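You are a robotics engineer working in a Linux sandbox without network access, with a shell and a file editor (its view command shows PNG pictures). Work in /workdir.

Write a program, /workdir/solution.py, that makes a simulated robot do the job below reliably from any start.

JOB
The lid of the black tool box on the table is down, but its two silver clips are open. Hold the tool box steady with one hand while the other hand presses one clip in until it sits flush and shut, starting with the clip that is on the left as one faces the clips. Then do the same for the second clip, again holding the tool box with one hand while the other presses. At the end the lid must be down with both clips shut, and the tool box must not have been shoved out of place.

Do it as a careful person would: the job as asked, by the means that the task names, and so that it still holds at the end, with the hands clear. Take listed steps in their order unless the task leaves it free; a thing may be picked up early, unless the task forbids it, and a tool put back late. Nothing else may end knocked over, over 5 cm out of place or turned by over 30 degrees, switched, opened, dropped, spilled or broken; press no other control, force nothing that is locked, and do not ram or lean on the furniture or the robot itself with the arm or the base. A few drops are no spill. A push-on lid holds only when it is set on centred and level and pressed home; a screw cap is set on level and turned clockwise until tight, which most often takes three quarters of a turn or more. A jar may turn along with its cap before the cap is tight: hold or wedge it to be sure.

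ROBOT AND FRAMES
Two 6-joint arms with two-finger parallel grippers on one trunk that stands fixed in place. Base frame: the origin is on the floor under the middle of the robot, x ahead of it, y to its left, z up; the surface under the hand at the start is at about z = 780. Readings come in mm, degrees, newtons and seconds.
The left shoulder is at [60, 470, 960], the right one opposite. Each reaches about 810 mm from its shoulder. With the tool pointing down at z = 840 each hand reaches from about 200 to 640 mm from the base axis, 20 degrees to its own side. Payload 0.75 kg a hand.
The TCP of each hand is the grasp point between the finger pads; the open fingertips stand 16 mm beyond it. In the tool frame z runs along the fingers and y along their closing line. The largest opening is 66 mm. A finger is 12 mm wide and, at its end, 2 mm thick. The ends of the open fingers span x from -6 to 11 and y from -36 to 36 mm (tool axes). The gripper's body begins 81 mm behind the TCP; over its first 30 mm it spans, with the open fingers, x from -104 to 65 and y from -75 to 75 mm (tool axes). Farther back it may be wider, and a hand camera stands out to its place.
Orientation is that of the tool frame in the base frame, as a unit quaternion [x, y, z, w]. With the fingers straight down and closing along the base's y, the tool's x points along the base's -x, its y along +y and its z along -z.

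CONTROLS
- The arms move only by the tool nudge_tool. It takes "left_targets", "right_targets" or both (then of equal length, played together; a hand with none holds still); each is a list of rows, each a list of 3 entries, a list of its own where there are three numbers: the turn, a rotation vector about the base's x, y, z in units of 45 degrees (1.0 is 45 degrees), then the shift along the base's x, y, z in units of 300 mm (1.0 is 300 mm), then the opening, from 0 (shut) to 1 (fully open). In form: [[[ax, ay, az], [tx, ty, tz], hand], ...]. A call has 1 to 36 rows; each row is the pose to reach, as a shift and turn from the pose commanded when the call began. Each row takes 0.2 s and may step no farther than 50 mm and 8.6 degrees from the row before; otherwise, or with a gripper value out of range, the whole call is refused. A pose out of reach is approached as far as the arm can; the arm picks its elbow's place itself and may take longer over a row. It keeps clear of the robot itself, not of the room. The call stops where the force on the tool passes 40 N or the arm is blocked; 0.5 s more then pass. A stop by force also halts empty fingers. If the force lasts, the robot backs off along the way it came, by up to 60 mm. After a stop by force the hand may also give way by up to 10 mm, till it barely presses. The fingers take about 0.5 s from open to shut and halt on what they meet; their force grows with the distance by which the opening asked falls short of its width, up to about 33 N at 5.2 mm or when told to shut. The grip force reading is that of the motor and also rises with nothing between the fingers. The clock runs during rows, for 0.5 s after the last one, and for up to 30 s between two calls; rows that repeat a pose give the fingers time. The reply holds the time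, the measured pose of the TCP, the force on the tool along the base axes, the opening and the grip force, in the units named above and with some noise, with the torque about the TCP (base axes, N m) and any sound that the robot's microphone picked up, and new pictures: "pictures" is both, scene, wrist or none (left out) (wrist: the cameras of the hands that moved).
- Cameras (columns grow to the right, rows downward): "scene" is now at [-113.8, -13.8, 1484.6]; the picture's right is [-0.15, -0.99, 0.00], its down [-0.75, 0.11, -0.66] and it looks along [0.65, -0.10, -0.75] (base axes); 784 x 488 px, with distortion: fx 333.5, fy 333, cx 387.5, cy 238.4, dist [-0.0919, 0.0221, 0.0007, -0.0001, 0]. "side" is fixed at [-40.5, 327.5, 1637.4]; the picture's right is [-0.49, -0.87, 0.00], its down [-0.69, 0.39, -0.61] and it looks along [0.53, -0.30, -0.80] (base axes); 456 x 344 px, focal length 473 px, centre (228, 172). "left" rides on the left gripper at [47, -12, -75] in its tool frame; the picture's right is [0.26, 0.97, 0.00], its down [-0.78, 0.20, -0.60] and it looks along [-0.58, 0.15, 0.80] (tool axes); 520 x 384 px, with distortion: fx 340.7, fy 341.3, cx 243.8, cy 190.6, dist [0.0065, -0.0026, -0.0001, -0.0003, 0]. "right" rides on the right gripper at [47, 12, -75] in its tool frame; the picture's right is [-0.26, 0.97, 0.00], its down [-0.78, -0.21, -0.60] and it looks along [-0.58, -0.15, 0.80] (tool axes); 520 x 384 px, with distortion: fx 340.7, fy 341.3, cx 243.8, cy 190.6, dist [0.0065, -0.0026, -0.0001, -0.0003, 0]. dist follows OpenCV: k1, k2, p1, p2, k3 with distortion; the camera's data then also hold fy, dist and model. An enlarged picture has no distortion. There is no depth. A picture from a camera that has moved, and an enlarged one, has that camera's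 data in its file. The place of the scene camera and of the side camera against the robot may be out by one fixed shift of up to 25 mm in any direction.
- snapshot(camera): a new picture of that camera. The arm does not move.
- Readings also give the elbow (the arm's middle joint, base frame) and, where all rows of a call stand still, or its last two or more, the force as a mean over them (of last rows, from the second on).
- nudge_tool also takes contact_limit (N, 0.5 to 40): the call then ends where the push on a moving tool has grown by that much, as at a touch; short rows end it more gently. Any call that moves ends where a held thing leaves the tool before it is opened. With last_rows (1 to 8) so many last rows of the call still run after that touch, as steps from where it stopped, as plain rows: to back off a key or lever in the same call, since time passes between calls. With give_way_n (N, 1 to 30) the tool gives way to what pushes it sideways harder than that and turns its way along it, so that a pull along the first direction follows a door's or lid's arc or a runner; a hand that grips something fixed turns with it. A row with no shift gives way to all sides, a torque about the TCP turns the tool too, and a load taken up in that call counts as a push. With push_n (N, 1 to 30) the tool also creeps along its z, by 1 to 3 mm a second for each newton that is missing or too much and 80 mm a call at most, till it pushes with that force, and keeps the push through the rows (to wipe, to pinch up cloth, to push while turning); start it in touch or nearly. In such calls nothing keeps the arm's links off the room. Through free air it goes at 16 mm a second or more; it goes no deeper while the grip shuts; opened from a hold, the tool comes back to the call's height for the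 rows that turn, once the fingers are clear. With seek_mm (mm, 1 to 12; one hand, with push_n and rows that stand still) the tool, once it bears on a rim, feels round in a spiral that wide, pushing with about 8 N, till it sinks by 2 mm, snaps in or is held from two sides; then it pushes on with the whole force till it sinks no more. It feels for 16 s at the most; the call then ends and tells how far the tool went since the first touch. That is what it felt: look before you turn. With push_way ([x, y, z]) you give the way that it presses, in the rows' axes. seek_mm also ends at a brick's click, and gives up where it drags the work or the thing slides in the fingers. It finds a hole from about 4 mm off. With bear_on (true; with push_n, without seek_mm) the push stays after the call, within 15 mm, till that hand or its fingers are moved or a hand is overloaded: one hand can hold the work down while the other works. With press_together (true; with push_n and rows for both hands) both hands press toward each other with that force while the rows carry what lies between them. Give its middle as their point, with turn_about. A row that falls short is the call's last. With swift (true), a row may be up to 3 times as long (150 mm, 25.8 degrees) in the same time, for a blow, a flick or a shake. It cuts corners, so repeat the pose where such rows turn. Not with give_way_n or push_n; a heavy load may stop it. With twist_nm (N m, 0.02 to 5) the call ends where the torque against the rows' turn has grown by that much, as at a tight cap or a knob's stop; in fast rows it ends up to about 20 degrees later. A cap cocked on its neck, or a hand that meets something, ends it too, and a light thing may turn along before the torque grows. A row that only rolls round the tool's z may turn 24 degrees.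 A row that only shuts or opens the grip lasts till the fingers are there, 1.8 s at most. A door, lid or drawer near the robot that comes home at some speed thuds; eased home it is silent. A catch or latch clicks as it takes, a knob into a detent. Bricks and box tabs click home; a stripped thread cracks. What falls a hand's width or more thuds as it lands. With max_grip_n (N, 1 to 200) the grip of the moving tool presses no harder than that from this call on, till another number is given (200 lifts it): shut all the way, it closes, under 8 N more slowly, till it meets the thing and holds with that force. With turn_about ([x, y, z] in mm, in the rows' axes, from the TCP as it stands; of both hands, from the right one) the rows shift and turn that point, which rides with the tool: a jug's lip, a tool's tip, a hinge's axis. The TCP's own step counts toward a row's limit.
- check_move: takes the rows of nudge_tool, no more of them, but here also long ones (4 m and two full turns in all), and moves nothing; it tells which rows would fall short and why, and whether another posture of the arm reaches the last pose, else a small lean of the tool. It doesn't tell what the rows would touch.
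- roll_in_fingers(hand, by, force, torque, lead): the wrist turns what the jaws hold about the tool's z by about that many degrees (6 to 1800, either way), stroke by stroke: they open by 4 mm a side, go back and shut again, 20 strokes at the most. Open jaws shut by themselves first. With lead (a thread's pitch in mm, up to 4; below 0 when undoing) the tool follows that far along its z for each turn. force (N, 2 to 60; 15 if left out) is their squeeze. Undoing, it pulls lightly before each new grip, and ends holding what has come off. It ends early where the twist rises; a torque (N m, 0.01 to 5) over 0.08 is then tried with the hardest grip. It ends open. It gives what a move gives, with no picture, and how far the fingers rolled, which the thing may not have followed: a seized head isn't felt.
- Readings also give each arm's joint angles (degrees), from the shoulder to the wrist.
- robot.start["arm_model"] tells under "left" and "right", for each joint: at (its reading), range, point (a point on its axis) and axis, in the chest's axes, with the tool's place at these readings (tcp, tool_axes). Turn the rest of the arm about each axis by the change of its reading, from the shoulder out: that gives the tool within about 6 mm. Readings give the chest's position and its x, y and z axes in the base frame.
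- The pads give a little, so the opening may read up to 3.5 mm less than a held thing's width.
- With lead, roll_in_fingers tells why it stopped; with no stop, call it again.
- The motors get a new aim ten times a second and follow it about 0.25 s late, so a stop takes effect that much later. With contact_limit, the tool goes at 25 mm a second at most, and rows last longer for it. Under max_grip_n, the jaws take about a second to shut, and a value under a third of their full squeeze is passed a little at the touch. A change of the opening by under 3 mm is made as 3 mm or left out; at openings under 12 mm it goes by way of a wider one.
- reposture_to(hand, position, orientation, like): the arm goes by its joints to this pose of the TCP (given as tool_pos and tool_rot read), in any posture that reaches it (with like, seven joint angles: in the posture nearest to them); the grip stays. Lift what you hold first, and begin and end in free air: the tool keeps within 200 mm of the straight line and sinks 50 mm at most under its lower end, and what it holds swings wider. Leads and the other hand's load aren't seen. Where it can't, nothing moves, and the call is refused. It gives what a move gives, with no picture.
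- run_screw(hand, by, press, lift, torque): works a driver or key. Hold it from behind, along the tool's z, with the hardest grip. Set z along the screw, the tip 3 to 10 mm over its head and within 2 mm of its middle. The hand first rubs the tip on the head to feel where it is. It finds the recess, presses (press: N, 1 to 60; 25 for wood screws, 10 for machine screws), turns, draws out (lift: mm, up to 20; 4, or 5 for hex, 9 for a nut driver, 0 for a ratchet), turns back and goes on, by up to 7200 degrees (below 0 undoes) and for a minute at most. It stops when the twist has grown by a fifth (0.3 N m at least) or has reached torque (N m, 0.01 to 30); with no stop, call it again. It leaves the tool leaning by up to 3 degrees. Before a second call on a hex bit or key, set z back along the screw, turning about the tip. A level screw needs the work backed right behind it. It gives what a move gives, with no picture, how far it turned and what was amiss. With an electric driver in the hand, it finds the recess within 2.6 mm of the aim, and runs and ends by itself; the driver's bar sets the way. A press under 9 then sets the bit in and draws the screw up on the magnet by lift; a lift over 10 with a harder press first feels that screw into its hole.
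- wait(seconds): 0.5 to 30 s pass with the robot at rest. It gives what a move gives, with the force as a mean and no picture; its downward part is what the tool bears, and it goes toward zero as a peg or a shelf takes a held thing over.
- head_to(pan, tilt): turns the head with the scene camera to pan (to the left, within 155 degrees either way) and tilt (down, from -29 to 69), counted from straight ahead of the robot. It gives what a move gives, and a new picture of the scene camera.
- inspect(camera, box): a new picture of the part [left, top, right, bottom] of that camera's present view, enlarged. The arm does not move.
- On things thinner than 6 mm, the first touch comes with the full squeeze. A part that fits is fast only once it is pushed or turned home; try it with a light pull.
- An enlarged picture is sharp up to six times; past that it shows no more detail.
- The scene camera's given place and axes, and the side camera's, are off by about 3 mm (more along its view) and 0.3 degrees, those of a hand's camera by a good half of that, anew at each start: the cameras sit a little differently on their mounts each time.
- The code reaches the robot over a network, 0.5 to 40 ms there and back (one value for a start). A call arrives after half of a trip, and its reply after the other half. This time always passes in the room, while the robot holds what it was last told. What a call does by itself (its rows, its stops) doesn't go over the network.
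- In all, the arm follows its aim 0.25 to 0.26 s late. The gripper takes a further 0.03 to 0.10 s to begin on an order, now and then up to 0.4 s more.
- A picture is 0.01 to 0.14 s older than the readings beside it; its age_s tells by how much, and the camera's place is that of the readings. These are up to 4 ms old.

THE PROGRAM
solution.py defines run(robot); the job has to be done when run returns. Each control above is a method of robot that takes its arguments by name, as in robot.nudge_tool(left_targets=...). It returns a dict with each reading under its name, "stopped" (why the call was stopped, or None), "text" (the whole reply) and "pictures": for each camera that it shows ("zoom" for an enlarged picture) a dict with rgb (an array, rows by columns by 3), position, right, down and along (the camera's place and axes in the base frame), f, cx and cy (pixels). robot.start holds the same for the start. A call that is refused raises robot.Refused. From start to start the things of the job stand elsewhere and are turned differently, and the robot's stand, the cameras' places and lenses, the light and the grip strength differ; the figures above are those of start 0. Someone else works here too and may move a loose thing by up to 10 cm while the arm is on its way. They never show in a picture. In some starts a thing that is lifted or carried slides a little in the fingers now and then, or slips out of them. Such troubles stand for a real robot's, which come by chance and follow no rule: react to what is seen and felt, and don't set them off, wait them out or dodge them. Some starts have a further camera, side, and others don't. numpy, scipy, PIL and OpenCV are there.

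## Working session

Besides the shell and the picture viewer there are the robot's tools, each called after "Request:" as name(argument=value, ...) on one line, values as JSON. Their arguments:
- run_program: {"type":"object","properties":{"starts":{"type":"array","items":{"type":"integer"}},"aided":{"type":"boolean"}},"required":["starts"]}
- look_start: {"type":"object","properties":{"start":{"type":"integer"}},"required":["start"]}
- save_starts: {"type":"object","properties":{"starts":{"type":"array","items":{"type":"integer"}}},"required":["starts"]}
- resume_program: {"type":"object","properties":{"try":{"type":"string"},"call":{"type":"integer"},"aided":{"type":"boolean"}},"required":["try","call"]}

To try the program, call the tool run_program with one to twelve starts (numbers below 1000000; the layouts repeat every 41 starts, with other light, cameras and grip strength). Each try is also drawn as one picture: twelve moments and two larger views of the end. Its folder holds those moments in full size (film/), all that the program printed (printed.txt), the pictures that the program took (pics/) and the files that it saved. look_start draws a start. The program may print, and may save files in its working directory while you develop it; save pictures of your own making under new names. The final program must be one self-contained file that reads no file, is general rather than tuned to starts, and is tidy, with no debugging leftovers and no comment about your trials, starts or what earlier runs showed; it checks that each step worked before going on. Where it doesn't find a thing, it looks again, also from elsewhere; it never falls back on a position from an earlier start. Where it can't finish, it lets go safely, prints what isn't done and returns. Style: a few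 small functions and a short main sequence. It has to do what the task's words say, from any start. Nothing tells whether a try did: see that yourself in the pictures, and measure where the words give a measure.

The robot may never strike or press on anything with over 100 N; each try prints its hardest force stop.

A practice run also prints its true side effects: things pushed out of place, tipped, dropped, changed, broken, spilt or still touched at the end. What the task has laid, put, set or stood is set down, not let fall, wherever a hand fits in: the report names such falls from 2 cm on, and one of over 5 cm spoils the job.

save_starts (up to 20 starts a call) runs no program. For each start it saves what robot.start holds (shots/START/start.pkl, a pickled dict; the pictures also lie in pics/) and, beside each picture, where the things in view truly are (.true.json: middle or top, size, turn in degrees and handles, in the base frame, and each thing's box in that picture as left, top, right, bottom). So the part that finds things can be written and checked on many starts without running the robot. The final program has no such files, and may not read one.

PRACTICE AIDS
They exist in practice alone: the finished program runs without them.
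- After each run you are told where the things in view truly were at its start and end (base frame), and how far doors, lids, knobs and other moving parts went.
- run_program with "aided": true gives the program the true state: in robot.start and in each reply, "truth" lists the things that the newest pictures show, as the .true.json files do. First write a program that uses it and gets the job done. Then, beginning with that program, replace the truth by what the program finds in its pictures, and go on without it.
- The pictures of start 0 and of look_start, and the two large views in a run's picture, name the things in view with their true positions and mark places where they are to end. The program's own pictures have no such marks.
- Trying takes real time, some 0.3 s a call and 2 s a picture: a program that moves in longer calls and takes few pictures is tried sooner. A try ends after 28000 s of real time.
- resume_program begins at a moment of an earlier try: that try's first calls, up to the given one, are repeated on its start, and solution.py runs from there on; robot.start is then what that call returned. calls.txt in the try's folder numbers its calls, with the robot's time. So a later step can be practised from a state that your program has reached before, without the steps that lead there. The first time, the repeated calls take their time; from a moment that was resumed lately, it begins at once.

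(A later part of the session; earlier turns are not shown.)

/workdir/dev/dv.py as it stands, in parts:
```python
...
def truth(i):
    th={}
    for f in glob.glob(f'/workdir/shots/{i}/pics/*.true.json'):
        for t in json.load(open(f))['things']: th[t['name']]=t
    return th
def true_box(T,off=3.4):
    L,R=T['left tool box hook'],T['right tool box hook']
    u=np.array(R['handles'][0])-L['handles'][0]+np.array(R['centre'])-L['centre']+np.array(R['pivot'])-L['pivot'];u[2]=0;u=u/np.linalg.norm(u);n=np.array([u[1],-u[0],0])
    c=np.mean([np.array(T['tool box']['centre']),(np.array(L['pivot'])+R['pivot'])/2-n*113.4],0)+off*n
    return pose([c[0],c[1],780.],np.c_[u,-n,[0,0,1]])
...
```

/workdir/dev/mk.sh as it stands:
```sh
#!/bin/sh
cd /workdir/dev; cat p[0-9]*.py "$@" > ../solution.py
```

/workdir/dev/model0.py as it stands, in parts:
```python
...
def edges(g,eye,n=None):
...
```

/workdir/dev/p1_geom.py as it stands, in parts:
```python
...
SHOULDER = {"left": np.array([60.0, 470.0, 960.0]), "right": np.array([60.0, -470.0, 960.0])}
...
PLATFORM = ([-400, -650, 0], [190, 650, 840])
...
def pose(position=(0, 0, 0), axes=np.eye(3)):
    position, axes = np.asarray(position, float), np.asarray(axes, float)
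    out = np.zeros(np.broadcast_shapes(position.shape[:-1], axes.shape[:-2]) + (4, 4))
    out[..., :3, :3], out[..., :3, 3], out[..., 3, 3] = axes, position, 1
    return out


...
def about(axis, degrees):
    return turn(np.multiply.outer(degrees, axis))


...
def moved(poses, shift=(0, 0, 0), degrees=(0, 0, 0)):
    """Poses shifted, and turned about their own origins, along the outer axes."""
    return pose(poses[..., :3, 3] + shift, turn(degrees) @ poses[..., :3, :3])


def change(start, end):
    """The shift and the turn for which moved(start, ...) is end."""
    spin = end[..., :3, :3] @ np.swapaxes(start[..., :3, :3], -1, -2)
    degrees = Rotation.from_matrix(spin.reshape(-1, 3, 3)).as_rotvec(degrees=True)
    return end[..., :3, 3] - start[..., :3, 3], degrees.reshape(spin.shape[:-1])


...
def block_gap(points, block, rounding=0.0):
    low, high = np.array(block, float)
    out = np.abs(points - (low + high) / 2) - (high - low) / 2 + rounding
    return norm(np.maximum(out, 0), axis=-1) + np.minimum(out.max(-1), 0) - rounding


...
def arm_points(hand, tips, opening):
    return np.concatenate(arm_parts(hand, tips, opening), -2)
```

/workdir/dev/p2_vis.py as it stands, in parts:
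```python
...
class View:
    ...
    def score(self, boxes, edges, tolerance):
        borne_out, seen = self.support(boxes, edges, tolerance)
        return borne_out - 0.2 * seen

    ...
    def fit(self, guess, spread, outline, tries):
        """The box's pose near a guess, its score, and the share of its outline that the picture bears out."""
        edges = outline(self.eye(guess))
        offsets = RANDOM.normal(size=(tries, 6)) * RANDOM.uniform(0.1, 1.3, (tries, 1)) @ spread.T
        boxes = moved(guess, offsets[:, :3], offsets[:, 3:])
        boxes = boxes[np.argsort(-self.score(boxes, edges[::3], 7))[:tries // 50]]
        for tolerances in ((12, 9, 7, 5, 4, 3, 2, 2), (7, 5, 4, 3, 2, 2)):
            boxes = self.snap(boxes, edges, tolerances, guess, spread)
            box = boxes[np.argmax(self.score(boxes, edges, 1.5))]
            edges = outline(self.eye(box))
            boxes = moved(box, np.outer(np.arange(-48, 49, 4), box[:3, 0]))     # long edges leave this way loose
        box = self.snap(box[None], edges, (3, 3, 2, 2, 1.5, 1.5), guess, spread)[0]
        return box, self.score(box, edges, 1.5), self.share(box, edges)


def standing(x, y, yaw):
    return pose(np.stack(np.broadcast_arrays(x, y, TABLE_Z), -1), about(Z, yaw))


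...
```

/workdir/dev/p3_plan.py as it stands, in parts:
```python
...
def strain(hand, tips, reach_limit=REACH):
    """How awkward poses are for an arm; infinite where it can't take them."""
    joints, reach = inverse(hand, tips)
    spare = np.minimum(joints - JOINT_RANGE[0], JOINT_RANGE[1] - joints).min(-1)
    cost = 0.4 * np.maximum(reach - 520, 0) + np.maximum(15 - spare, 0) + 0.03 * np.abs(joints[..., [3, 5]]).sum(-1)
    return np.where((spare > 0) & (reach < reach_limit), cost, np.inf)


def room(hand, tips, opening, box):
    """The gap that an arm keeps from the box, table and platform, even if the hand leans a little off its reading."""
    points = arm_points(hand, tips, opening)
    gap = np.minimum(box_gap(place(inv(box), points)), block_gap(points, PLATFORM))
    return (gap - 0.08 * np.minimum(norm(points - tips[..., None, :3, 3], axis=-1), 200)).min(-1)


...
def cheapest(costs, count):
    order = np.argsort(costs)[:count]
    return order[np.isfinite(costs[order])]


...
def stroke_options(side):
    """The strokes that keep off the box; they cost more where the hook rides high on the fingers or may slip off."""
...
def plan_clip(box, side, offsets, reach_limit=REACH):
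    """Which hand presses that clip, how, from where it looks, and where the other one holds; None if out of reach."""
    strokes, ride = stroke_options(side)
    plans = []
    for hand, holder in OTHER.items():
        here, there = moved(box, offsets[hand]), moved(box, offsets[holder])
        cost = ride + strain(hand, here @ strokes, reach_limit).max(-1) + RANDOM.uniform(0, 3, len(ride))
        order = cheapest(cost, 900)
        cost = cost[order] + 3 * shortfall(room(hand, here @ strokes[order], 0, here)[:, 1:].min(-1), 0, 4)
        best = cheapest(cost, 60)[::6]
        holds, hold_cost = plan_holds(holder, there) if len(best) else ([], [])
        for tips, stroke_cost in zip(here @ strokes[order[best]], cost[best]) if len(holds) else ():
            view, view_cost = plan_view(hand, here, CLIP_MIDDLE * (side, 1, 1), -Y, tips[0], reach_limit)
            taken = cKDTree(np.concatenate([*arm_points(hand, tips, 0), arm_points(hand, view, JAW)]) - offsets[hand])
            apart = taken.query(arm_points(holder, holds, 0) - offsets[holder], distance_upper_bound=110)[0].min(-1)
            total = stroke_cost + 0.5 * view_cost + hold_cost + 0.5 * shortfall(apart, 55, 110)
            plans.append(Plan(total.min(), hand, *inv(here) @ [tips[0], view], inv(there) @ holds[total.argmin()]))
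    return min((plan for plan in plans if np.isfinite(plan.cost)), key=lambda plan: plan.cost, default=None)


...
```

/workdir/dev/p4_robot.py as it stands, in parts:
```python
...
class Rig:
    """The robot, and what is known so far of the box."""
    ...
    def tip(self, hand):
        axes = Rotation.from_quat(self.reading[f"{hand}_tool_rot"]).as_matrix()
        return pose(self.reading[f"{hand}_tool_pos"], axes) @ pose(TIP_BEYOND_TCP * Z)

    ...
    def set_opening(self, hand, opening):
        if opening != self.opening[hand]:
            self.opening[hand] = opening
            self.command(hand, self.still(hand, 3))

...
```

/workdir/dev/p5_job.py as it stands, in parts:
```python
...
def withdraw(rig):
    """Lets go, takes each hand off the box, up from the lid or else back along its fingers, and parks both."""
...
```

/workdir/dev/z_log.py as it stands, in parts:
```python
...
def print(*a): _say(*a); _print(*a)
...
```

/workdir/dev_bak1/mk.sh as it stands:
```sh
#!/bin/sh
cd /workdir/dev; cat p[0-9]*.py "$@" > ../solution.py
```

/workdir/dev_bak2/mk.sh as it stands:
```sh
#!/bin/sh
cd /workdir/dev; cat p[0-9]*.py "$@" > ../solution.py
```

View /workdir/runs/026_start111/film.png

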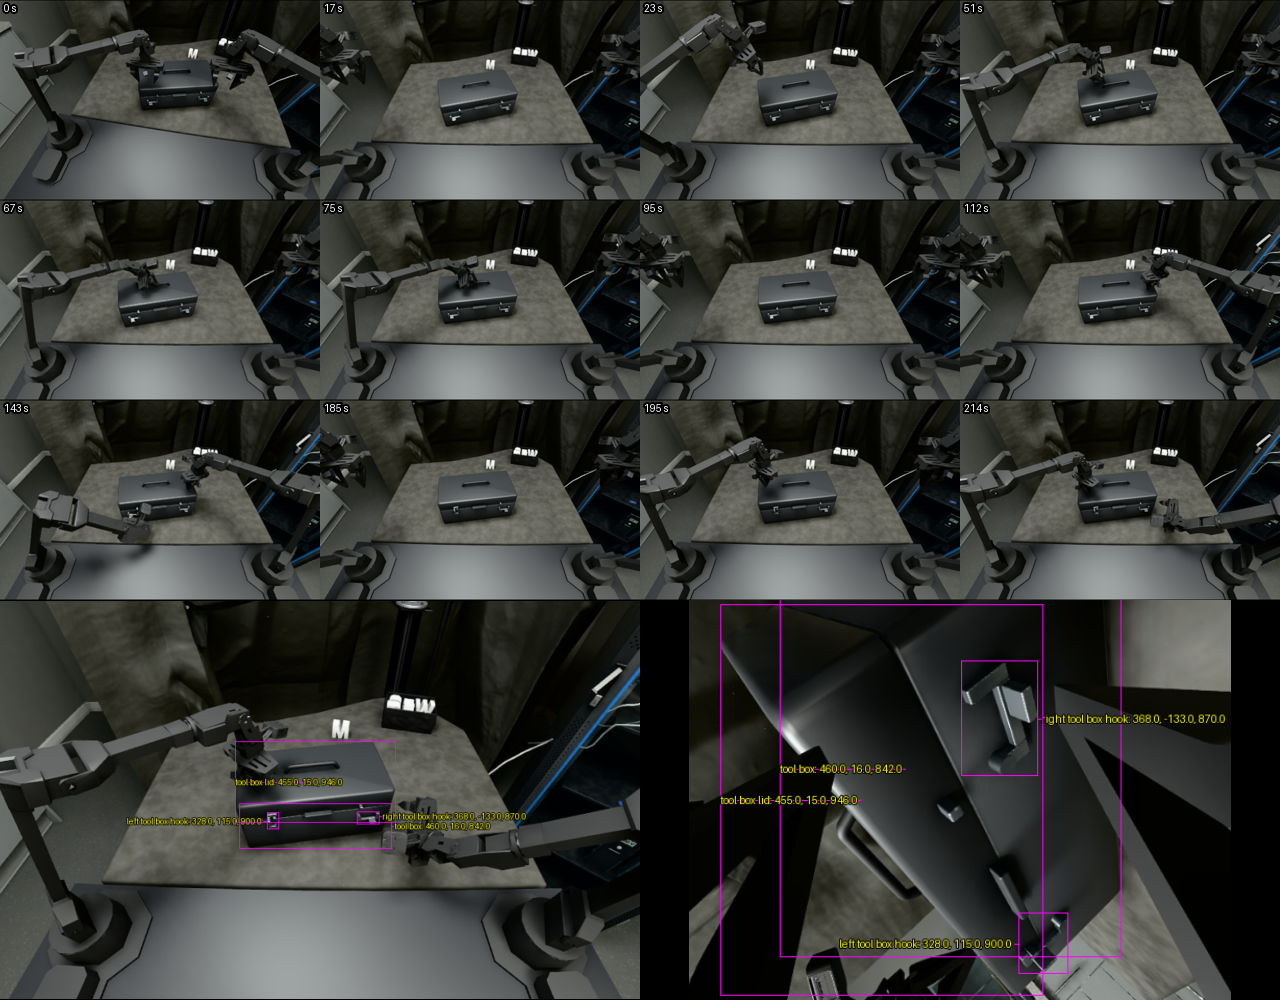

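```bash
cd /workdir/dev; python - <<'E'
s=open('p2_vis.py').read()
a="        boxes = boxes[np.argsort(-self.score(boxes, edges[::3], 7))[:tries // 50]]\n"
b="""        scores = np.concatenate([self.score(boxes[i:i + 200], edges[::3], 7) for i in range(0, tries, 200)])
        boxes = boxes[np.argsort(-scores)[:tries // 50]]
"""
assert a in s; open('p2_vis.py','w').write(s.replace(a,b))
E
python t44.py | head -1
cat > x2.py <<'E'

def run(robot):
    import re
    np.set_printoptions(precision=1,suppress=True,linewidth=170)
    rig=Rig(robot); withdraw(rig); rig.set_opening('left',0); t=rig.tip('left')
    def probe(a,d):
        pre=np.r_[[t],[pose((300,300,1000),t[:3,:3])],[moved(a,100*Z)],[a]]
        tips=np.r_[pre,[moved(a,4*k*d) for k in range(1,33)]]
        tcps=tips@pose(-16*Z); s,w=change(tcps[0],tcps[1:])
        txt=robot.check_move(left_targets=[[(a/45).tolist(),(b/300).tolist(),0.] for b,a in zip(s,w)])['text']
        m=re.search(r'\(row (\d+): (.{30})',txt)
        if not m: return print('free')
        last=tips[int(m[1])-1]; P=arm_points('left',last,0)
        print(m[1],m[2],last[:3,3],'z',last[:3,2]*10,'gap',block_gap(P,PLATFORM).min().round(),'room',room('left',last,0,standing(2000,0,0)).round(),'low',P[P[:,0]<200,2].min().round())
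    D=about(Y,180)
    probe(pose((150,200,900),D),-Z); probe(pose((290,200,800),D),-X); probe(pose((290,200,800),D@about(Z,90)),-X)
    B=standing(457,16,-76); st,ride=stroke_options(-1); S=B@st[:,1]; c=ride+strain('left',S)+0.5*np.maximum(-room('left',S,0,B),0)
    for i in cheapest(c,200)[::14]:
        print(round(float(room('left',S[i],0,B))),end=' '); probe(moved(S[i],50*Z),-Z)
E
./mk.sh x2.py
```

```text
fit 113 MB 2.6 sTraceback (most recent call last):
  File "/workdir/dev/t44.py", line 7, in <module>
    peak('options',lambda:stroke_options(1))
    ~~~~^^^^^^^^^^^^^^^^^^^^^^^^^^^^^^^^^^^^
  File "/workdir/dev/t44.py", line 4, in peak
    tracemalloc.start(); t=time.process_time(); r=f(); print(name,tracemalloc.get_traced_memory()[1]>>20,'MB',round(time.process_time()-t,1),'s',flush=True); tracemalloc.stop(); return r
                                                       ~~~~~^^^^^^^^^^^^^^^^^^^^^^^^^^^^^^^^^^^^^^^^^^^^^^^^^^^^^^^^^^^^^^^^^^^^^^^^^^^^^^^^^^^^^^^^^^^^^^^^
BrokenPipeError: [Errno 32] Broken pipe
Exception ignored on flushing sys.stdout:
BrokenPipeError: [Errno 32] Broken pipe
```

Request:
run_program(starts=[29], aided=true)

```text
start 29: the program ran to its end; ended at 10 s after 23 calls; force stops 0; side effects: none; picture: runs/027_start29/film.png
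truly, at the start (base frame, mm): tool box middle [457.0, 16.0, 842.0], turned -76.0 degrees; left tool box hook middle [313.0, 115.0, 870.0], turned to 90.0 degrees (shut 0.0, open 90.0); right tool box hook middle [379.0, -141.0, 870.0], turned to 90.0 degrees (shut 0.0, open 90.0); tool box lid middle [452.0, 15.0, 946.0], turned to -0.0 degrees (shut 0.0, open 105.0)
truly, at the end (base frame, mm): tool box middle [457.0, 16.0, 842.0], turned -76.0 degrees; left tool box hook middle [313.0, 115.0, 870.0], turned to 90.0 degrees (shut 0.0, open 90.0); right tool box hook middle [379.0, -141.0, 870.0], turned to 90.0 degrees (shut 0.0, open 90.0)
truly, parts that move: left tool box hook turns from 0 (shut) to 90 (open) degrees: 90 at the start, 90 to 90 on the way, 90 at the end; right tool box hook turns from 0 (shut) to 90 (open) degrees: 90 at the start, 90 to 90 on the way, 90 at the end; tool box lid turns from 0 (shut) to 105 (open) degrees: -0 at the start, -0 to -0 on the way, -0 at the end
20 the arm would meet the robot's [150. 200. 836.] z [  0.   0. -10.] gap -4.0 room -5.0 low 836.0
28 the arm would meet the robot's [194. 200. 800.] z [  0.   0. -10.] gap -11.0 room -13.0 low 800.0
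28 the arm would meet the robot's [194. 200. 800.] z [  0.   0. -10.] gap -8.0 room -10.0 low 800.0
-7 20 the arm would meet the robot's [313.3 122.9 824.4] z [ 9.5  0.8 -3.1] gap 2.0 room -9.0 low 795.0
-9 23 the arm would meet the robot's [313.1 123.2 807.3] z [ 9.   1.4 -4.1] gap -2.0 room -19.0 low 787.0
-11 20 the arm would meet the robot's [312.1 127.5 823.6] z [ 8.7  3.8 -3.1] gap -2.0 room -15.0 low 798.0
-9 28 the arm would meet the robot's [313.2 121.2 778.1] z [ 7.9  1.7 -5.9] gap -1.0 room -27.0 low 784.0
-12 23 the arm would meet the robot's [312.1 127.  808.6] z [ 8.5  3.4 -4.1] gap -2.0 room -18.0 low 788.0
-18 19 the arm would meet the robot's [312.6 103.6 810.2] z [ 7.7 -4.  -5. ] gap -11.0 room -24.0 low 791.0
-17 16 the arm would meet the robot's [311.9 129.  842.2] z [ 8.7  4.6 -2.1] gap -4.0 room -15.0 low 800.0
-19 2 joint 6 at its end (1 is at th [ 300.  300. 1000.] z [  0.1  -0.2 -10. ] gap 86.0 room 70.0 low 926.0
-23 14 the arm would meet the robot's [313.6 116.5 841. ] z [ 8.4 -2.  -5. ] gap -12.0 room -23.0 low 821.0
-24 10 the arm would meet the robot's [312.2 113.1 858.3] z [ 9.  -1.7 -4.1] gap -9.0 room -20.0 low 826.0
-9 19 the arm would meet the robot's [314.4 118.2 825.8] z [ 9.4 -1.3 -3.1] gap -0.0 room -12.0 low 796.0
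-21 17 the arm would meet the robot's [315.1 110.  822.9] z [ 7.7 -2.4 -5.9] gap -10.0 room -21.0 low 816.0
-21 16 the arm would meet the robot's [315.3 101.7 821.3] z [ 7.7 -2.4 -5.9] gap -9.0 room -19.0 low 815.0
-10 27 the arm would meet the robot's [310.5 132.2 789.9] z [ 7.1  4.9 -5. ] gap 0.0 room -26.0 low 789.0
-22 2 joint 6 at its end (1 is at th [ 300.  300. 1000.] z [  0.1  -0.2 -10. ] gap 86.0 room 70.0 low 926.0
```

```bash
cd /workdir/dev; sed -i 's/\[:, 1:\].min(-1), 0, 4)/[:, 1:].min(-1), LEAST, 4)/' p3_plan.py; cat > t45.py <<'E'
import dv
from dv import *
O={h:0*X for h in SHOULDER}
for i in [29,16,22,21,12,6,23,10,26,11,27,0][int(sys.argv[1])::2]:
    B=true_box(truth(i)); s=f'{i:2d}'
    for L in (0,-6):
        dv.LEAST=L; s+=' ||'
        for dx in(-14,0,12):
            s+=' |'
            for sg in(-1,1):
                b=moved(B,dx*X); p=plan_clip(b,sg,O)
                s+=' ------' if p is None else f' {p.cost:3.0f}/{room(p.presser,b@p.entry,0,b):2.0f}'
    print(s,flush=True)
E
export OMP_NUM_THREADS=1 OPENBLAS_NUM_THREADS=1; (timeout 570 python t45.py 0 > /tmp/o0.txt 2>&1 &  timeout 570 python t45.py 1 > /tmp/o1.txt 2>&1; wait); cat /tmp/o0.txt /tmp/o1.txt | sort -n | cut -c1-170
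```

```text
 0 || |  63/ 3  43/ 4 |  71/ 7  44/ 8 |  77/ 6  44/ 4 || |  62/ 8  42/ 8 |  72/ 4  44/ 8 |  78/ 6  44/11
 6 || |  42/ 4  87/ 6 |  42/ 4  96/ 6 |  41/ 8 109/ 0 || |  40/ 4  88/ 4 |  42/ 7  98/ 6 |  41/ 4 112/-1
10 || |  27/ 9 ------ |  28/ 9 ------ |  29/ 9 ------ || |  27/ 9 ------ |  28/ 9 ------ |  31/ 9 ------
11 || |  42/ 9 ------ |  56/ 9 ------ |  64/ 9 ------ || |  42/ 9 ------ |  56/ 9 ------ |  64/ 9 ------
12 || |  29/ 9 ------ |  29/ 9  70/-13 |  32/ 9  66/-1 || |  30/ 9  97/-21 |  30/ 9  69/-13 |  32/ 9  66/-9
16 || | ------  29/ 4 |  47/-6  30/ 8 |  45/-7  28/ 9 || |  71/-13  29/ 4 |  48/-6  28/ 7 |  46/-7  29/ 7
21 || |  26/ 4  42/-2 |  25/ 9  38/ 2 |  27/ 5  38/-1 || |  26/ 9  43/-2 |  27/ 6  40/-2 |  27/ 8  39/ 9
22 || |  30/-11 ------ |  30/-0 ------ |  29/ 6  56/-16 || |  30/-10 ------ |  31/-4  78/-14 |  30/ 6  57/-11
23 || | ------  32/ 7 | ------  31/ 8 | ------  35/ 6 || | ------  32/ 5 | ------  32/ 6 | ------  35/11
26 || |  25/ 9 ------ |  28/ 7 ------ |  30/ 7 ------ || |  25/ 9 ------ |  28/ 7 ------ |  30/ 7 ------
27 || |  72/ 9 ------ |  86/ 9 ------ |  92/ 3 ------ || |  74/ 9 ------ |  83/ 9 ------ |  92/ 3 ------
29 || | ------  32/ 1 | ------  32/ 6 |  58/-20  36/ 8 || | ------  33/-3 |  77/-18  33/ 6 |  64/-19  33/-15
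```

```bash
cd /workdir/dev; wc -l p*.py; cat p1_geom.py p3_plan.py
```

```text
  199 p1_geom.py
  245 p2_vis.py
  190 p3_plan.py
  175 p4_robot.py
  245 p5_job.py
 1054 total
"""Shut the tool box's two clips, the left one first, while the other hand holds the box down.

Each clip is a hook that swings in the plane of the front face, up and over a pin on the lid.
Poses are 4 x 4 matrices in mm. A hand's pose is that of its fingertips. The box frame stands on
the table under the box's middle: x to the right as one faces the clips, y to the back, z up.
"""
from collections import namedtuple
from contextlib import suppress
from functools import lru_cache
from itertools import dropwhile, product

import cv2
import numpy as np
from numpy.linalg import inv, norm
from scipy.ndimage import distance_transform_edt
from scipy.spatial import cKDTree
from scipy.spatial.transform import Rotation

X, Y, Z = np.eye(3)
RANDOM = np.random.default_rng(0)

# The tool box. Parts are blocks (lowest corner, highest corner); those of a clip are the right one's, open.
TABLE_Z = 780.0
HALF_LENGTH, HALF_DEPTH, HEIGHT, SEAM, ROUNDING = 200.0, 104.5, 180.0, 124.0, 12.0
HANDLE_Z, HANDLE_RADIUS = 199.0, 6.0
LIFT_TAB = ([-34.5, -117.5, 126], [34.5, -104.5, 133.5])
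HINGE = ([90, 104.5, 118], [130, 110.5, 124])
PIN = ([106.5, -116.5, 134.5], [113.5, -104.5, 141.5])
PIVOT = np.array([110.0, -110.0, 98.0])
HOOK = (([104.5, -113, 81], [115.5, -107, 103.5]),      # root
        ([115.5, -113, 81], [155.5, -107, 87]),         # bar
        ([155.5, -113, 81], [162.5, -107, 104.5]),      # beak
        ([136.5, -126.5, 81], [153.5, -113, 87]))       # thumb tab
TAB_UNDERSIDE, TAB_WIDTH, TAB_DEPTH = np.array([145.0, -113.0, 81.0]), 17.0, 13.5
CLIP_MIDDLE = np.array([132.0, -112.0, 112.0])
SIDES = {"left": -1, "right": 1}
OPEN, SHUT = 0.0, 90.0                                  # degrees that a hook has swung up

# The robot.
SHOULDER = {"left": np.array([60.0, 470.0, 960.0]), "right": np.array([60.0, -470.0, 960.0])}
OTHER = {"left": "right", "right": "left"}
UPPER_ARM, FOREARM, HAND, TIP_BEYOND_TCP, JAW = 305.9, 300.0, 215.7, 16.0, 66.0
CAMERA = np.array([47.0, 0.0, -91.0])                   # a hand's camera, from the fingertips
FINGERS_END = np.array([[-1.7, -0.5, 0], [8.1, 0.5, 0]])            # two corners of the shut fingers' end
FINGERS_TAPER = np.array([[-0.38, -0.42, -1], [0.2, 0.42, -1]])     # and the way that their edges run from there
JOINT_RANGE = np.array([[-90, -80, 0, -160, 22, -160], [90, 75, 145, 160, 115, 160]])
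JOINT_LAG = np.array([0.15, 1.05, 0.4, 0, 0, 0])        # degrees that friction keeps a joint behind its command
REACH = 574.0                                           # shoulder to wrist; a straighter arm reads friction as a blow
PLATFORM = ([-400, -650, 0], [190, 650, 840])

# The work.
GOOD_FIT, CLIP_FIT = 0.36, 0.3                          # share of an outline that a picture must bear out
HOVER = 55.0                                            # the holding hand over the lid, before it bears down
HOLD_FORCE = 12.0
PRESSES = ((7, 1.5, 3.5), (11, 3, 6.5), (15, 3, 8))     # newtons, mm deeper in, degrees that a hook may seem short
GRIP_OPENING = 34.0
TWIST, SLACK, TURN_PER_MM = 14.0, 4.5, 0.25             # a box dragged by a twisting hand turns as it slides

Plan = namedtuple("Plan", "cost presser entry view hold")                  # poses in the box frame


class Trouble(Exception):
    """A step did not work out."""


# ---------------------------------------------------------------- poses and shapes

def pose(position=(0, 0, 0), axes=np.eye(3)):
    position, axes = np.asarray(position, float), np.asarray(axes, float)
    out = np.zeros(np.broadcast_shapes(position.shape[:-1], axes.shape[:-2]) + (4, 4))
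    out[..., :3, :3], out[..., :3, 3], out[..., 3, 3] = axes, position, 1
    return out


def turn(degrees):
    """The rotation matrices of rotation vectors."""
    degrees = np.asarray(degrees, float)
    return Rotation.from_rotvec(degrees.reshape(-1, 3), degrees=True).as_matrix().reshape(degrees.shape + (3,))


def about(axis, degrees):
    return turn(np.multiply.outer(degrees, axis))


def place(poses, points):
    return np.asarray(points, float) @ np.swapaxes(poses[..., :3, :3], -1, -2) + poses[..., None, :3, 3]


def moved(poses, shift=(0, 0, 0), degrees=(0, 0, 0)):
    """Poses shifted, and turned about their own origins, along the outer axes."""
    return pose(poses[..., :3, 3] + shift, turn(degrees) @ poses[..., :3, :3])


def change(start, end):
    """The shift and the turn for which moved(start, ...) is end."""
    spin = end[..., :3, :3] @ np.swapaxes(start[..., :3, :3], -1, -2)
    degrees = Rotation.from_matrix(spin.reshape(-1, 3, 3)).as_rotvec(degrees=True)
    return end[..., :3, 3] - start[..., :3, 3], degrees.reshape(spin.shape[:-1])


def line(start, end, step):
    """Poses from start to end, at most `step` mm and 5 degrees apart."""
    shift, degrees = change(start, end)
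    parts = np.linspace(0, 1, 2 + int(max(norm(shift) / step, norm(degrees) / 5)))[:, None]
    return moved(start, parts * shift, parts * degrees)


def polyline(corners, counts):
    """Rows that go evenly from each corner to the next in so many steps."""
    legs = [np.linspace(corners[..., i, :], corners[..., i + 1, :], count, endpoint=False, axis=-2)
            for i, count in enumerate(counts)]
    return np.concatenate(legs + [corners[..., -1:, :]], -2)


def mirror(side):
    return np.diag([side, 1.0, 1.0, 1.0])


def hook_frame(side, swing):
    """Takes the parts of the open right hook to the hook of that side, swung up by so much."""
    return mirror(side) @ pose(PIVOT, about(-Y, swing)) @ pose(-PIVOT)


def skin(block, step):
    """Points all over a block's faces."""
    low, high = np.array(block, float)
    grid = np.array(list(product(*[np.linspace(a, b, int((b - a) / step) + 2) for a, b in zip(low, high)])))
    return grid[((grid == low) | (grid == high)).any(1)]


@lru_cache
def hand_parts(opening):
    """The convex parts of a hand, amply sized, each as points on its faces, in the frame of the fingertips."""
    parts = []
    for side in (-1, 1):
        sections = [(depth, min(6 + 0.36 * depth, 28), min(2 + 0.4 * depth, 24)) for depth in range(0, 86, 12)]
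        parts.append(np.array([(x, side * (opening / 2 + y), -depth) for depth, wide, thick in sections
                               for x in (-wide, 0, wide) for y in (0, thick)]))
    blocks = (([-31, -75, -112], [30, 75, -85]), ([30, -22, -104], [65, 22, -80]),
              ([-108, -24, -152], [12, 24, -110]), ([-25, -30, -235], [25, 30, -150]))
    return parts + [skin(block, 24) for block in blocks]


def block_gap(points, block, rounding=0.0):
    low, high = np.array(block, float)
    out = np.abs(points - (low + high) / 2) - (high - low) / 2 + rounding
    return norm(np.maximum(out, 0), axis=-1) + np.minimum(out.max(-1), 0) - rounding


def box_gap(points):
    """How far points in the box frame are from the box and from a layer of air on the table."""
    shell = block_gap(points, ([-HALF_LENGTH, -HALF_DEPTH, -50], [HALF_LENGTH, HALF_DEPTH, HEIGHT]), ROUNDING)
    handle = block_gap(points, ([-77, -HANDLE_RADIUS, 0], [77, HANDLE_RADIUS, HANDLE_Z + HANDLE_RADIUS]))
    return np.minimum.reduce([shell, handle, points[..., 2] - 8])


# ---------------------------------------------------------------- arm kinematics

PARK = {hand: pose((240, 430 * np.sign(at[1]), 1154), about(Y, 180)) for hand, at in SHOULDER.items()}


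def forward(hand, joints):
    """The fingertips' pose, the elbow and the wrist.

    Joints: heading, upper arm from upright, elbow bend, forearm roll, wrist bend, hand roll.
    """
    heading, lean, bend, roll, pitch, spin = np.moveaxis(joints, -1, 0)
    upper = about(Z, heading) @ about(Y, lean)
    fore = upper @ about(Y, bend)
    axes = fore @ about(Z, roll) @ about(Y, pitch) @ about(Z, spin)
    elbow = SHOULDER[hand] + UPPER_ARM * upper[..., 2]
    wrist = elbow + FOREARM * fore[..., 2]
    return pose(wrist + HAND * axes[..., 2], axes), elbow, wrist


def inverse(hand, poses):
    """The joints for fingertip poses, and how far the wrist then is from the shoulder."""
    wrist = poses[..., :3, 3] - HAND * poses[..., :3, 2] - SHOULDER[hand]
    reach = norm(wrist, axis=-1)
    bend = np.arccos(np.clip((reach ** 2 - UPPER_ARM ** 2 - FOREARM ** 2) / (2 * UPPER_ARM * FOREARM), -1, 1))
    lean = np.arccos(wrist[..., 2] / reach) - np.arctan2(FOREARM * np.sin(bend), UPPER_ARM + FOREARM * np.cos(bend))
    heading, lean, bend = np.degrees([np.arctan2(wrist[..., 1], wrist[..., 0]), lean, bend])
    rest = np.swapaxes(about(Z, heading) @ about(Y, lean + bend), -1, -2) @ poses[..., :3, :3]
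    angles = np.degrees([np.arctan2(rest[..., 1, 2], rest[..., 0, 2]), np.arccos(np.clip(rest[..., 2, 2], -1, 1)),
                         np.arctan2(rest[..., 2, 1], -rest[..., 2, 0])])
    return np.stack([heading, lean, bend, *angles], -1), reach


def arm_parts(hand, tips, opening):
    """The convex parts of a whole arm in the base frame, each as points on its faces."""
    _, elbow, wrist = forward(hand, inverse(hand, tips)[0])
    ball = 34 * np.r_[np.eye(3), -np.eye(3)]
    links = [(np.linspace(start, end, 8, axis=-2)[..., None, :] + ball).reshape(elbow.shape[:-1] + (48, 3))
             for start, end in ((SHOULDER[hand], elbow), (elbow, wrist))]
    return [place(tips, part) for part in hand_parts(opening)] + links


def arm_points(hand, tips, opening):
    return np.concatenate(arm_parts(hand, tips, opening), -2)

# ---------------------------------------------------------------- planning

@lru_cache
def attitudes(most_lean, step):
    """Ways to hold a hand with its fingers at most so far from straight down."""
    angles = [(heading, 180 - lean, spin) for lean in range(0, most_lean + 1, step) for spin in range(0, 360, 20)
              for heading in np.linspace(0, 360, 1 + int(360 / step * np.sin(np.radians(lean))), endpoint=False)]
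    return Rotation.from_euler("ZYZ", angles, degrees=True).as_matrix()


def strain(hand, tips, reach_limit=REACH):
    """How awkward poses are for an arm; infinite where it can't take them."""
    joints, reach = inverse(hand, tips)
    spare = np.minimum(joints - JOINT_RANGE[0], JOINT_RANGE[1] - joints).min(-1)
    cost = 0.4 * np.maximum(reach - 520, 0) + np.maximum(15 - spare, 0) + 0.03 * np.abs(joints[..., [3, 5]]).sum(-1)
    return np.where((spare > 0) & (reach < reach_limit), cost, np.inf)


def room(hand, tips, opening, box):
    """The gap that an arm keeps from the box, table and platform, even if the hand leans a little off its reading."""
    points = arm_points(hand, tips, opening)
    gap = np.minimum(box_gap(place(inv(box), points)), block_gap(points, PLATFORM))
    return (gap - 0.08 * np.minimum(norm(points - tips[..., None, :3, 3], axis=-1), 200)).min(-1)


def shortfall(value, least, wanted):
    """A cost: nothing from `wanted` up, infinite under `least`."""
    return np.where(value < least, np.inf, np.maximum(wanted - value, 0))


def cheapest(costs, count):
    order = np.argsort(costs)[:count]
    return order[np.isfinite(costs[order])]


def finger_points(axes):
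    """Points, from the fingertips, on that part of the shut fingers which is near enough the box to meet a tab."""
    rim = polyline(np.array([(1, 1, 0), (1, 0, 0), (0, 0, 0), (0, 1, 0), (1, 1, 0)]), (4, 4, 4, 4))[1:]
    ends, grain = [(low + rim * (high - low)) @ np.swapaxes(axes, -1, -2) for low, high in (FINGERS_END, FINGERS_TAPER)]
    within = ends[..., 1:2] - ends[..., 1:2].max(-2, keepdims=True) + TAB_DEPTH
    lengths = np.clip(within / np.maximum(-grain[..., 1:2], 0.01), 0, 60)
    return np.concatenate([ends + part * lengths * grain for part in np.linspace(0, 1, 12)], -2)


def stroke(axes, side, swings):
    """Fingertip poses in the box frame that come in under a hook's tab and carry it through these swings.

    The part of the fingers that leads the way is kept a little inside the tab's middle, as it tends to slip outward.
    """
    points, places = finger_points(axes), []
    for swing, margin in [(swings[0], 9)] + [(swing, 0) for swing in swings]:
        frame = hook_frame(side, swing)
        along, inward, ahead = np.moveaxis(points @ frame[:3, :3], -1, 0)
        middle = np.average(along, -1, np.exp(ahead / 3))[..., None] + 3.8
        lead = (ahead - 3 * np.maximum(np.abs(along - middle) - TAB_WIDTH / 2 - margin, 0)).max(-1)
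        touch = np.stack([middle[..., 0], inward.max(-1), lead + margin], -1)
        places.append(place(frame, TAB_UNDERSIDE - touch[..., None, :])[..., 0, :])
    return pose(np.stack([places[0] - 25 * Y] + places, -2), axes[..., None, :, :])


@lru_cache
def stroke_options(side):
    """The strokes that keep off the box; they cost more where the hook rides high on the fingers or may slip off."""
    axes, swings = attitudes(84, 6), (OPEN, 45, SHUT)
    strokes = stroke(axes[axes[:, 1, 2] > 0], side, swings)
    strokes = strokes[strokes[:, 1, 2, 3] > 18]
    strokes = strokes[box_gap(place(strokes[:, 1], np.concatenate(hand_parts(0)))).min(-1) > 4]
    tabs = [place(hook_frame(side, swing), [TAB_UNDERSIDE])[0] for swing in swings]
    outward = np.maximum(side * strokes[:, 0, 0, 2] - 0.25, 0)
    return strokes, 0.8 * norm(strokes[:, 2:, :3, 3] - tabs, axis=-1).mean(-1) + 30 * outward


def plan_view(hand, box, spot, facing, work, reach_limit=REACH, nearest=150):
    """A pose much like `work` that has a spot on the box in sight between the open fingers, and its cost."""
    count = 600
    turns = RANDOM.normal(size=(count, 3)) * RANDOM.uniform(0, 14, (count, 1))
    distance = RANDOM.uniform(nearest, nearest + 70, count)
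    axes = turn(turns) @ work[:3, :3]
    sight = about(-Y, RANDOM.uniform(24, 46, count))[..., 2]
    tips = pose(place(box, [spot])[0] - (axes @ (CAMERA + distance[:, None] * sight)[..., None])[..., 0], axes)
    squarely = np.degrees(np.arcsin((axes @ sight[..., None])[..., 0] @ box[:3, :3] @ -facing))
    twist = np.abs(inverse(hand, tips)[0] - inverse(hand, work)[0]).max(-1)
    cost = (strain(hand, tips, reach_limit) + 0.4 * norm(turns, axis=1) + 0.04 * distance + shortfall(-twist, -50, -25)
            + 0.7 * shortfall(squarely, 18, 45) + 1.5 * shortfall(room(hand, tips, JAW, box), 20, 35))
    return tips[cost.argmin()], cost.min()


def plan_holds(hand, box):
    """Poses with the fingertips on the lid, the best first, and their costs."""
    spots = np.array([(x, y, HEIGHT) for x, y in product(range(-150, 151, 50), (-52, 0, 52)) if y or abs(x) > 100])
    axes = attitudes(45, 15)[::2]
    tips = pose(place(box, spots)[:, None], axes).reshape(-1, 4, 4)
    cost = np.add.outer(0.03 * np.abs(spots[:, 0]), 0.5 * np.degrees(np.arccos(-axes[:, 2, 2]))).ravel()
    cost += np.maximum(strain(hand, tips), strain(hand, moved(tips, HOVER * Z)))
    order = cheapest(cost, 1500)[::3]
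    order = order[room(hand, moved(tips[order], 15 * Z), 0, box) > 12]
    return tips[order], cost[order]


def plan_surveys(box):
    """Hands, the better one first, each with a pose well off the box from which its camera takes in most of it."""
    options = []
    for hand, shoulder in SHOULDER.items():
        x, y, _ = box[:3, 3] - shoulder
        facing_it = forward(hand, np.array([np.degrees(np.arctan2(y, x)), 10, 65, 0, 85, 0]))[0]
        options.append((hand, *plan_view(hand, box, HANDLE_Z * Z, Z, facing_it, nearest=320)))
    return [options[i][:2] for i in cheapest(np.array([cost for *_, cost in options]), 2)]


def plan_clip(box, side, offsets, reach_limit=REACH):
    """Which hand presses that clip, how, from where it looks, and where the other one holds; None if out of reach."""
    strokes, ride = stroke_options(side)
    plans = []
    for hand, holder in OTHER.items():
        here, there = moved(box, offsets[hand]), moved(box, offsets[holder])
        cost = ride + strain(hand, here @ strokes, reach_limit).max(-1) + RANDOM.uniform(0, 3, len(ride))
        order = cheapest(cost, 900)
        cost = cost[order] + 3 * shortfall(room(hand, here @ strokes[order], 0, here)[:, 1:].min(-1), LEAST, 4)
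        best = cheapest(cost, 60)[::6]
        holds, hold_cost = plan_holds(holder, there) if len(best) else ([], [])
        for tips, stroke_cost in zip(here @ strokes[order[best]], cost[best]) if len(holds) else ():
            view, view_cost = plan_view(hand, here, CLIP_MIDDLE * (side, 1, 1), -Y, tips[0], reach_limit)
            taken = cKDTree(np.concatenate([*arm_points(hand, tips, 0), arm_points(hand, view, JAW)]) - offsets[hand])
            apart = taken.query(arm_points(holder, holds, 0) - offsets[holder], distance_upper_bound=110)[0].min(-1)
            total = stroke_cost + 0.5 * view_cost + hold_cost + 0.5 * shortfall(apart, 55, 110)
            plans.append(Plan(total.min(), hand, *inv(here) @ [tips[0], view], inv(there) @ holds[total.argmin()]))
    return min((plan for plan in plans if np.isfinite(plan.cost)), key=lambda plan: plan.cost, default=None)


def off_platform(boxes):
    """How far the box's nearest corner is from the robot's platform."""
    corners = list(product((-HALF_LENGTH, HALF_LENGTH), (-HALF_DEPTH - 10, HALF_DEPTH), (0,)))
    return place(boxes, corners)[..., 0].min(-1) - PLATFORM[1][0]


def plan_grip(box, goal):
    """The hand, and its pose in the box frame, to take the box to a goal by its handle; None if there is none.

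    The fingers lean along the handle, which gives them the purchase to turn it.
    """
    leans = np.array(list(product((-16, -8, 0, 8, 16), (-50, -43, -36, 36, 43, 50), (0, 180))))
    axes = about(X, leans[:, 0]) @ about(Y, 180 + leans[:, 1]) @ about(Z, leans[:, 2])
    grips = pose(HANDLE_Z * Z + axes[..., 2] * (HEIGHT + 4 - HANDLE_Z) / axes[:, 2:, 2], axes)
    ahead = moved(goal, degrees=TWIST * np.sign(change(box, goal)[1][2]) * Z)
    options = []
    for hand in SHOULDER:
        cost = strain(hand, line(box, ahead, 30)[:, None] @ grips, REACH + 12).max(0)
        cost = np.maximum(cost, strain(hand, box @ grips @ pose(-30 * Z), REACH + 12))
        cost += 0.6 * np.abs(leans[:, 0]) + np.abs(np.abs(leans[:, 1]) - 45) + RANDOM.uniform(0, 3, len(cost))
        cost += shortfall(room(hand, box @ grips @ pose(-35 * Z), GRIP_OPENING, box), 0, 5)
        options += [(cost[i], hand, grips[i]) for i in cheapest(cost, 1)]
    return min(options, key=lambda option: option[0])[1:] if options else None


def plan_swivel(box, home, side, offsets):
    """The place nearest to its home where the box has that clip within reach, even if it is set a little short."""
    shifts = [0 * X] + [mm * about(Z, way)[:, 0] for mm in (20, 40, 60, 80) for way in range(90, 271, 30)]
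    options = [(max(abs(degrees) / 30, norm(shift) / 50) + abs(degrees) / 200 + norm(shift) / 200,
                moved(home, shift, degrees * Z), moved(home, shift + 3 * X, (degrees - 2 * np.sign(degrees)) * Z))
               for degrees in range(-54, 55, 3) for shift in shifts]
    for _, goal, short in sorted(options, key=lambda option: option[0]):
        if not near(box, goal, 12, 4) and off_platform(line(box, goal, 20)).min() > min(off_platform(box) - 8, 15):
            in_reach = all(plan_clip(at, side, offsets, REACH - 8) for at in (short, goal))
            if in_reach and plan_grip(box, goal) and plan_grip(goal, home):
                return goal
    raise Trouble("the clip is out of both hands' reach")


def plan_route(hand, start, goal, opening, box, other_arm):
    """Poses along which an arm gets from start to goal by its joints, well clear of the box and the other arm."""
    ends = inverse(hand, np.array([start, goal]))[0]
    vias = ends + RANDOM.normal((0, -14, 0, 0, 0, 0), (7, 12, 14, 10, 12, 8), (150, 2, 6)) * RANDOM.uniform(0, 1.6, (150, 2, 1))
    vias = np.clip(vias, JOINT_RANGE[0] + 30 * np.eye(6)[2], JOINT_RANGE[1])
    corners = np.concatenate([np.tile(ends[0], (150, 1, 1)), vias, np.tile(ends[1], (150, 1, 1))], 1)
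    tips, _, wrists = forward(hand, polyline(corners, (6, 14, 8))[:, 1:-1])
    cost = 0.03 * np.abs(np.diff(corners, axis=1)).sum((1, 2))
    cost += 0.1 * shortfall(norm((wrists - SHOULDER[hand])[..., :2], axis=-1).min(1), 70, 150)
    gaps = np.array([room(hand, route, opening, box) for route in tips])
    least = min(room(hand, np.array([start, goal]), opening, box).min() - 3, 25)
    cost += (0.1 * shortfall(gaps, least, 70)).sum(1)
    order = cheapest(cost, 40)
    apart = cKDTree(other_arm).query(arm_points(hand, tips[order], opening), distance_upper_bound=100)[0].min(-1)
    cost = cost[order] + (0.1 * shortfall(apart, 30, 100)).sum(1)
    if not np.isfinite(cost).any():
        raise Trouble(f"the {hand} arm has no free way")
    route = forward(hand, polyline(corners[order[cost.argmin()]], (100, 300, 100)))[0]
    shifts, turns = change(route[:-1], route[1:])
    rows = np.cumsum(np.maximum(norm(shifts, axis=1) / 24, norm(turns, axis=1) / 5))
    return route[np.r_[np.searchsorted(rows, np.arange(0, rows[-1])), -1]]
```

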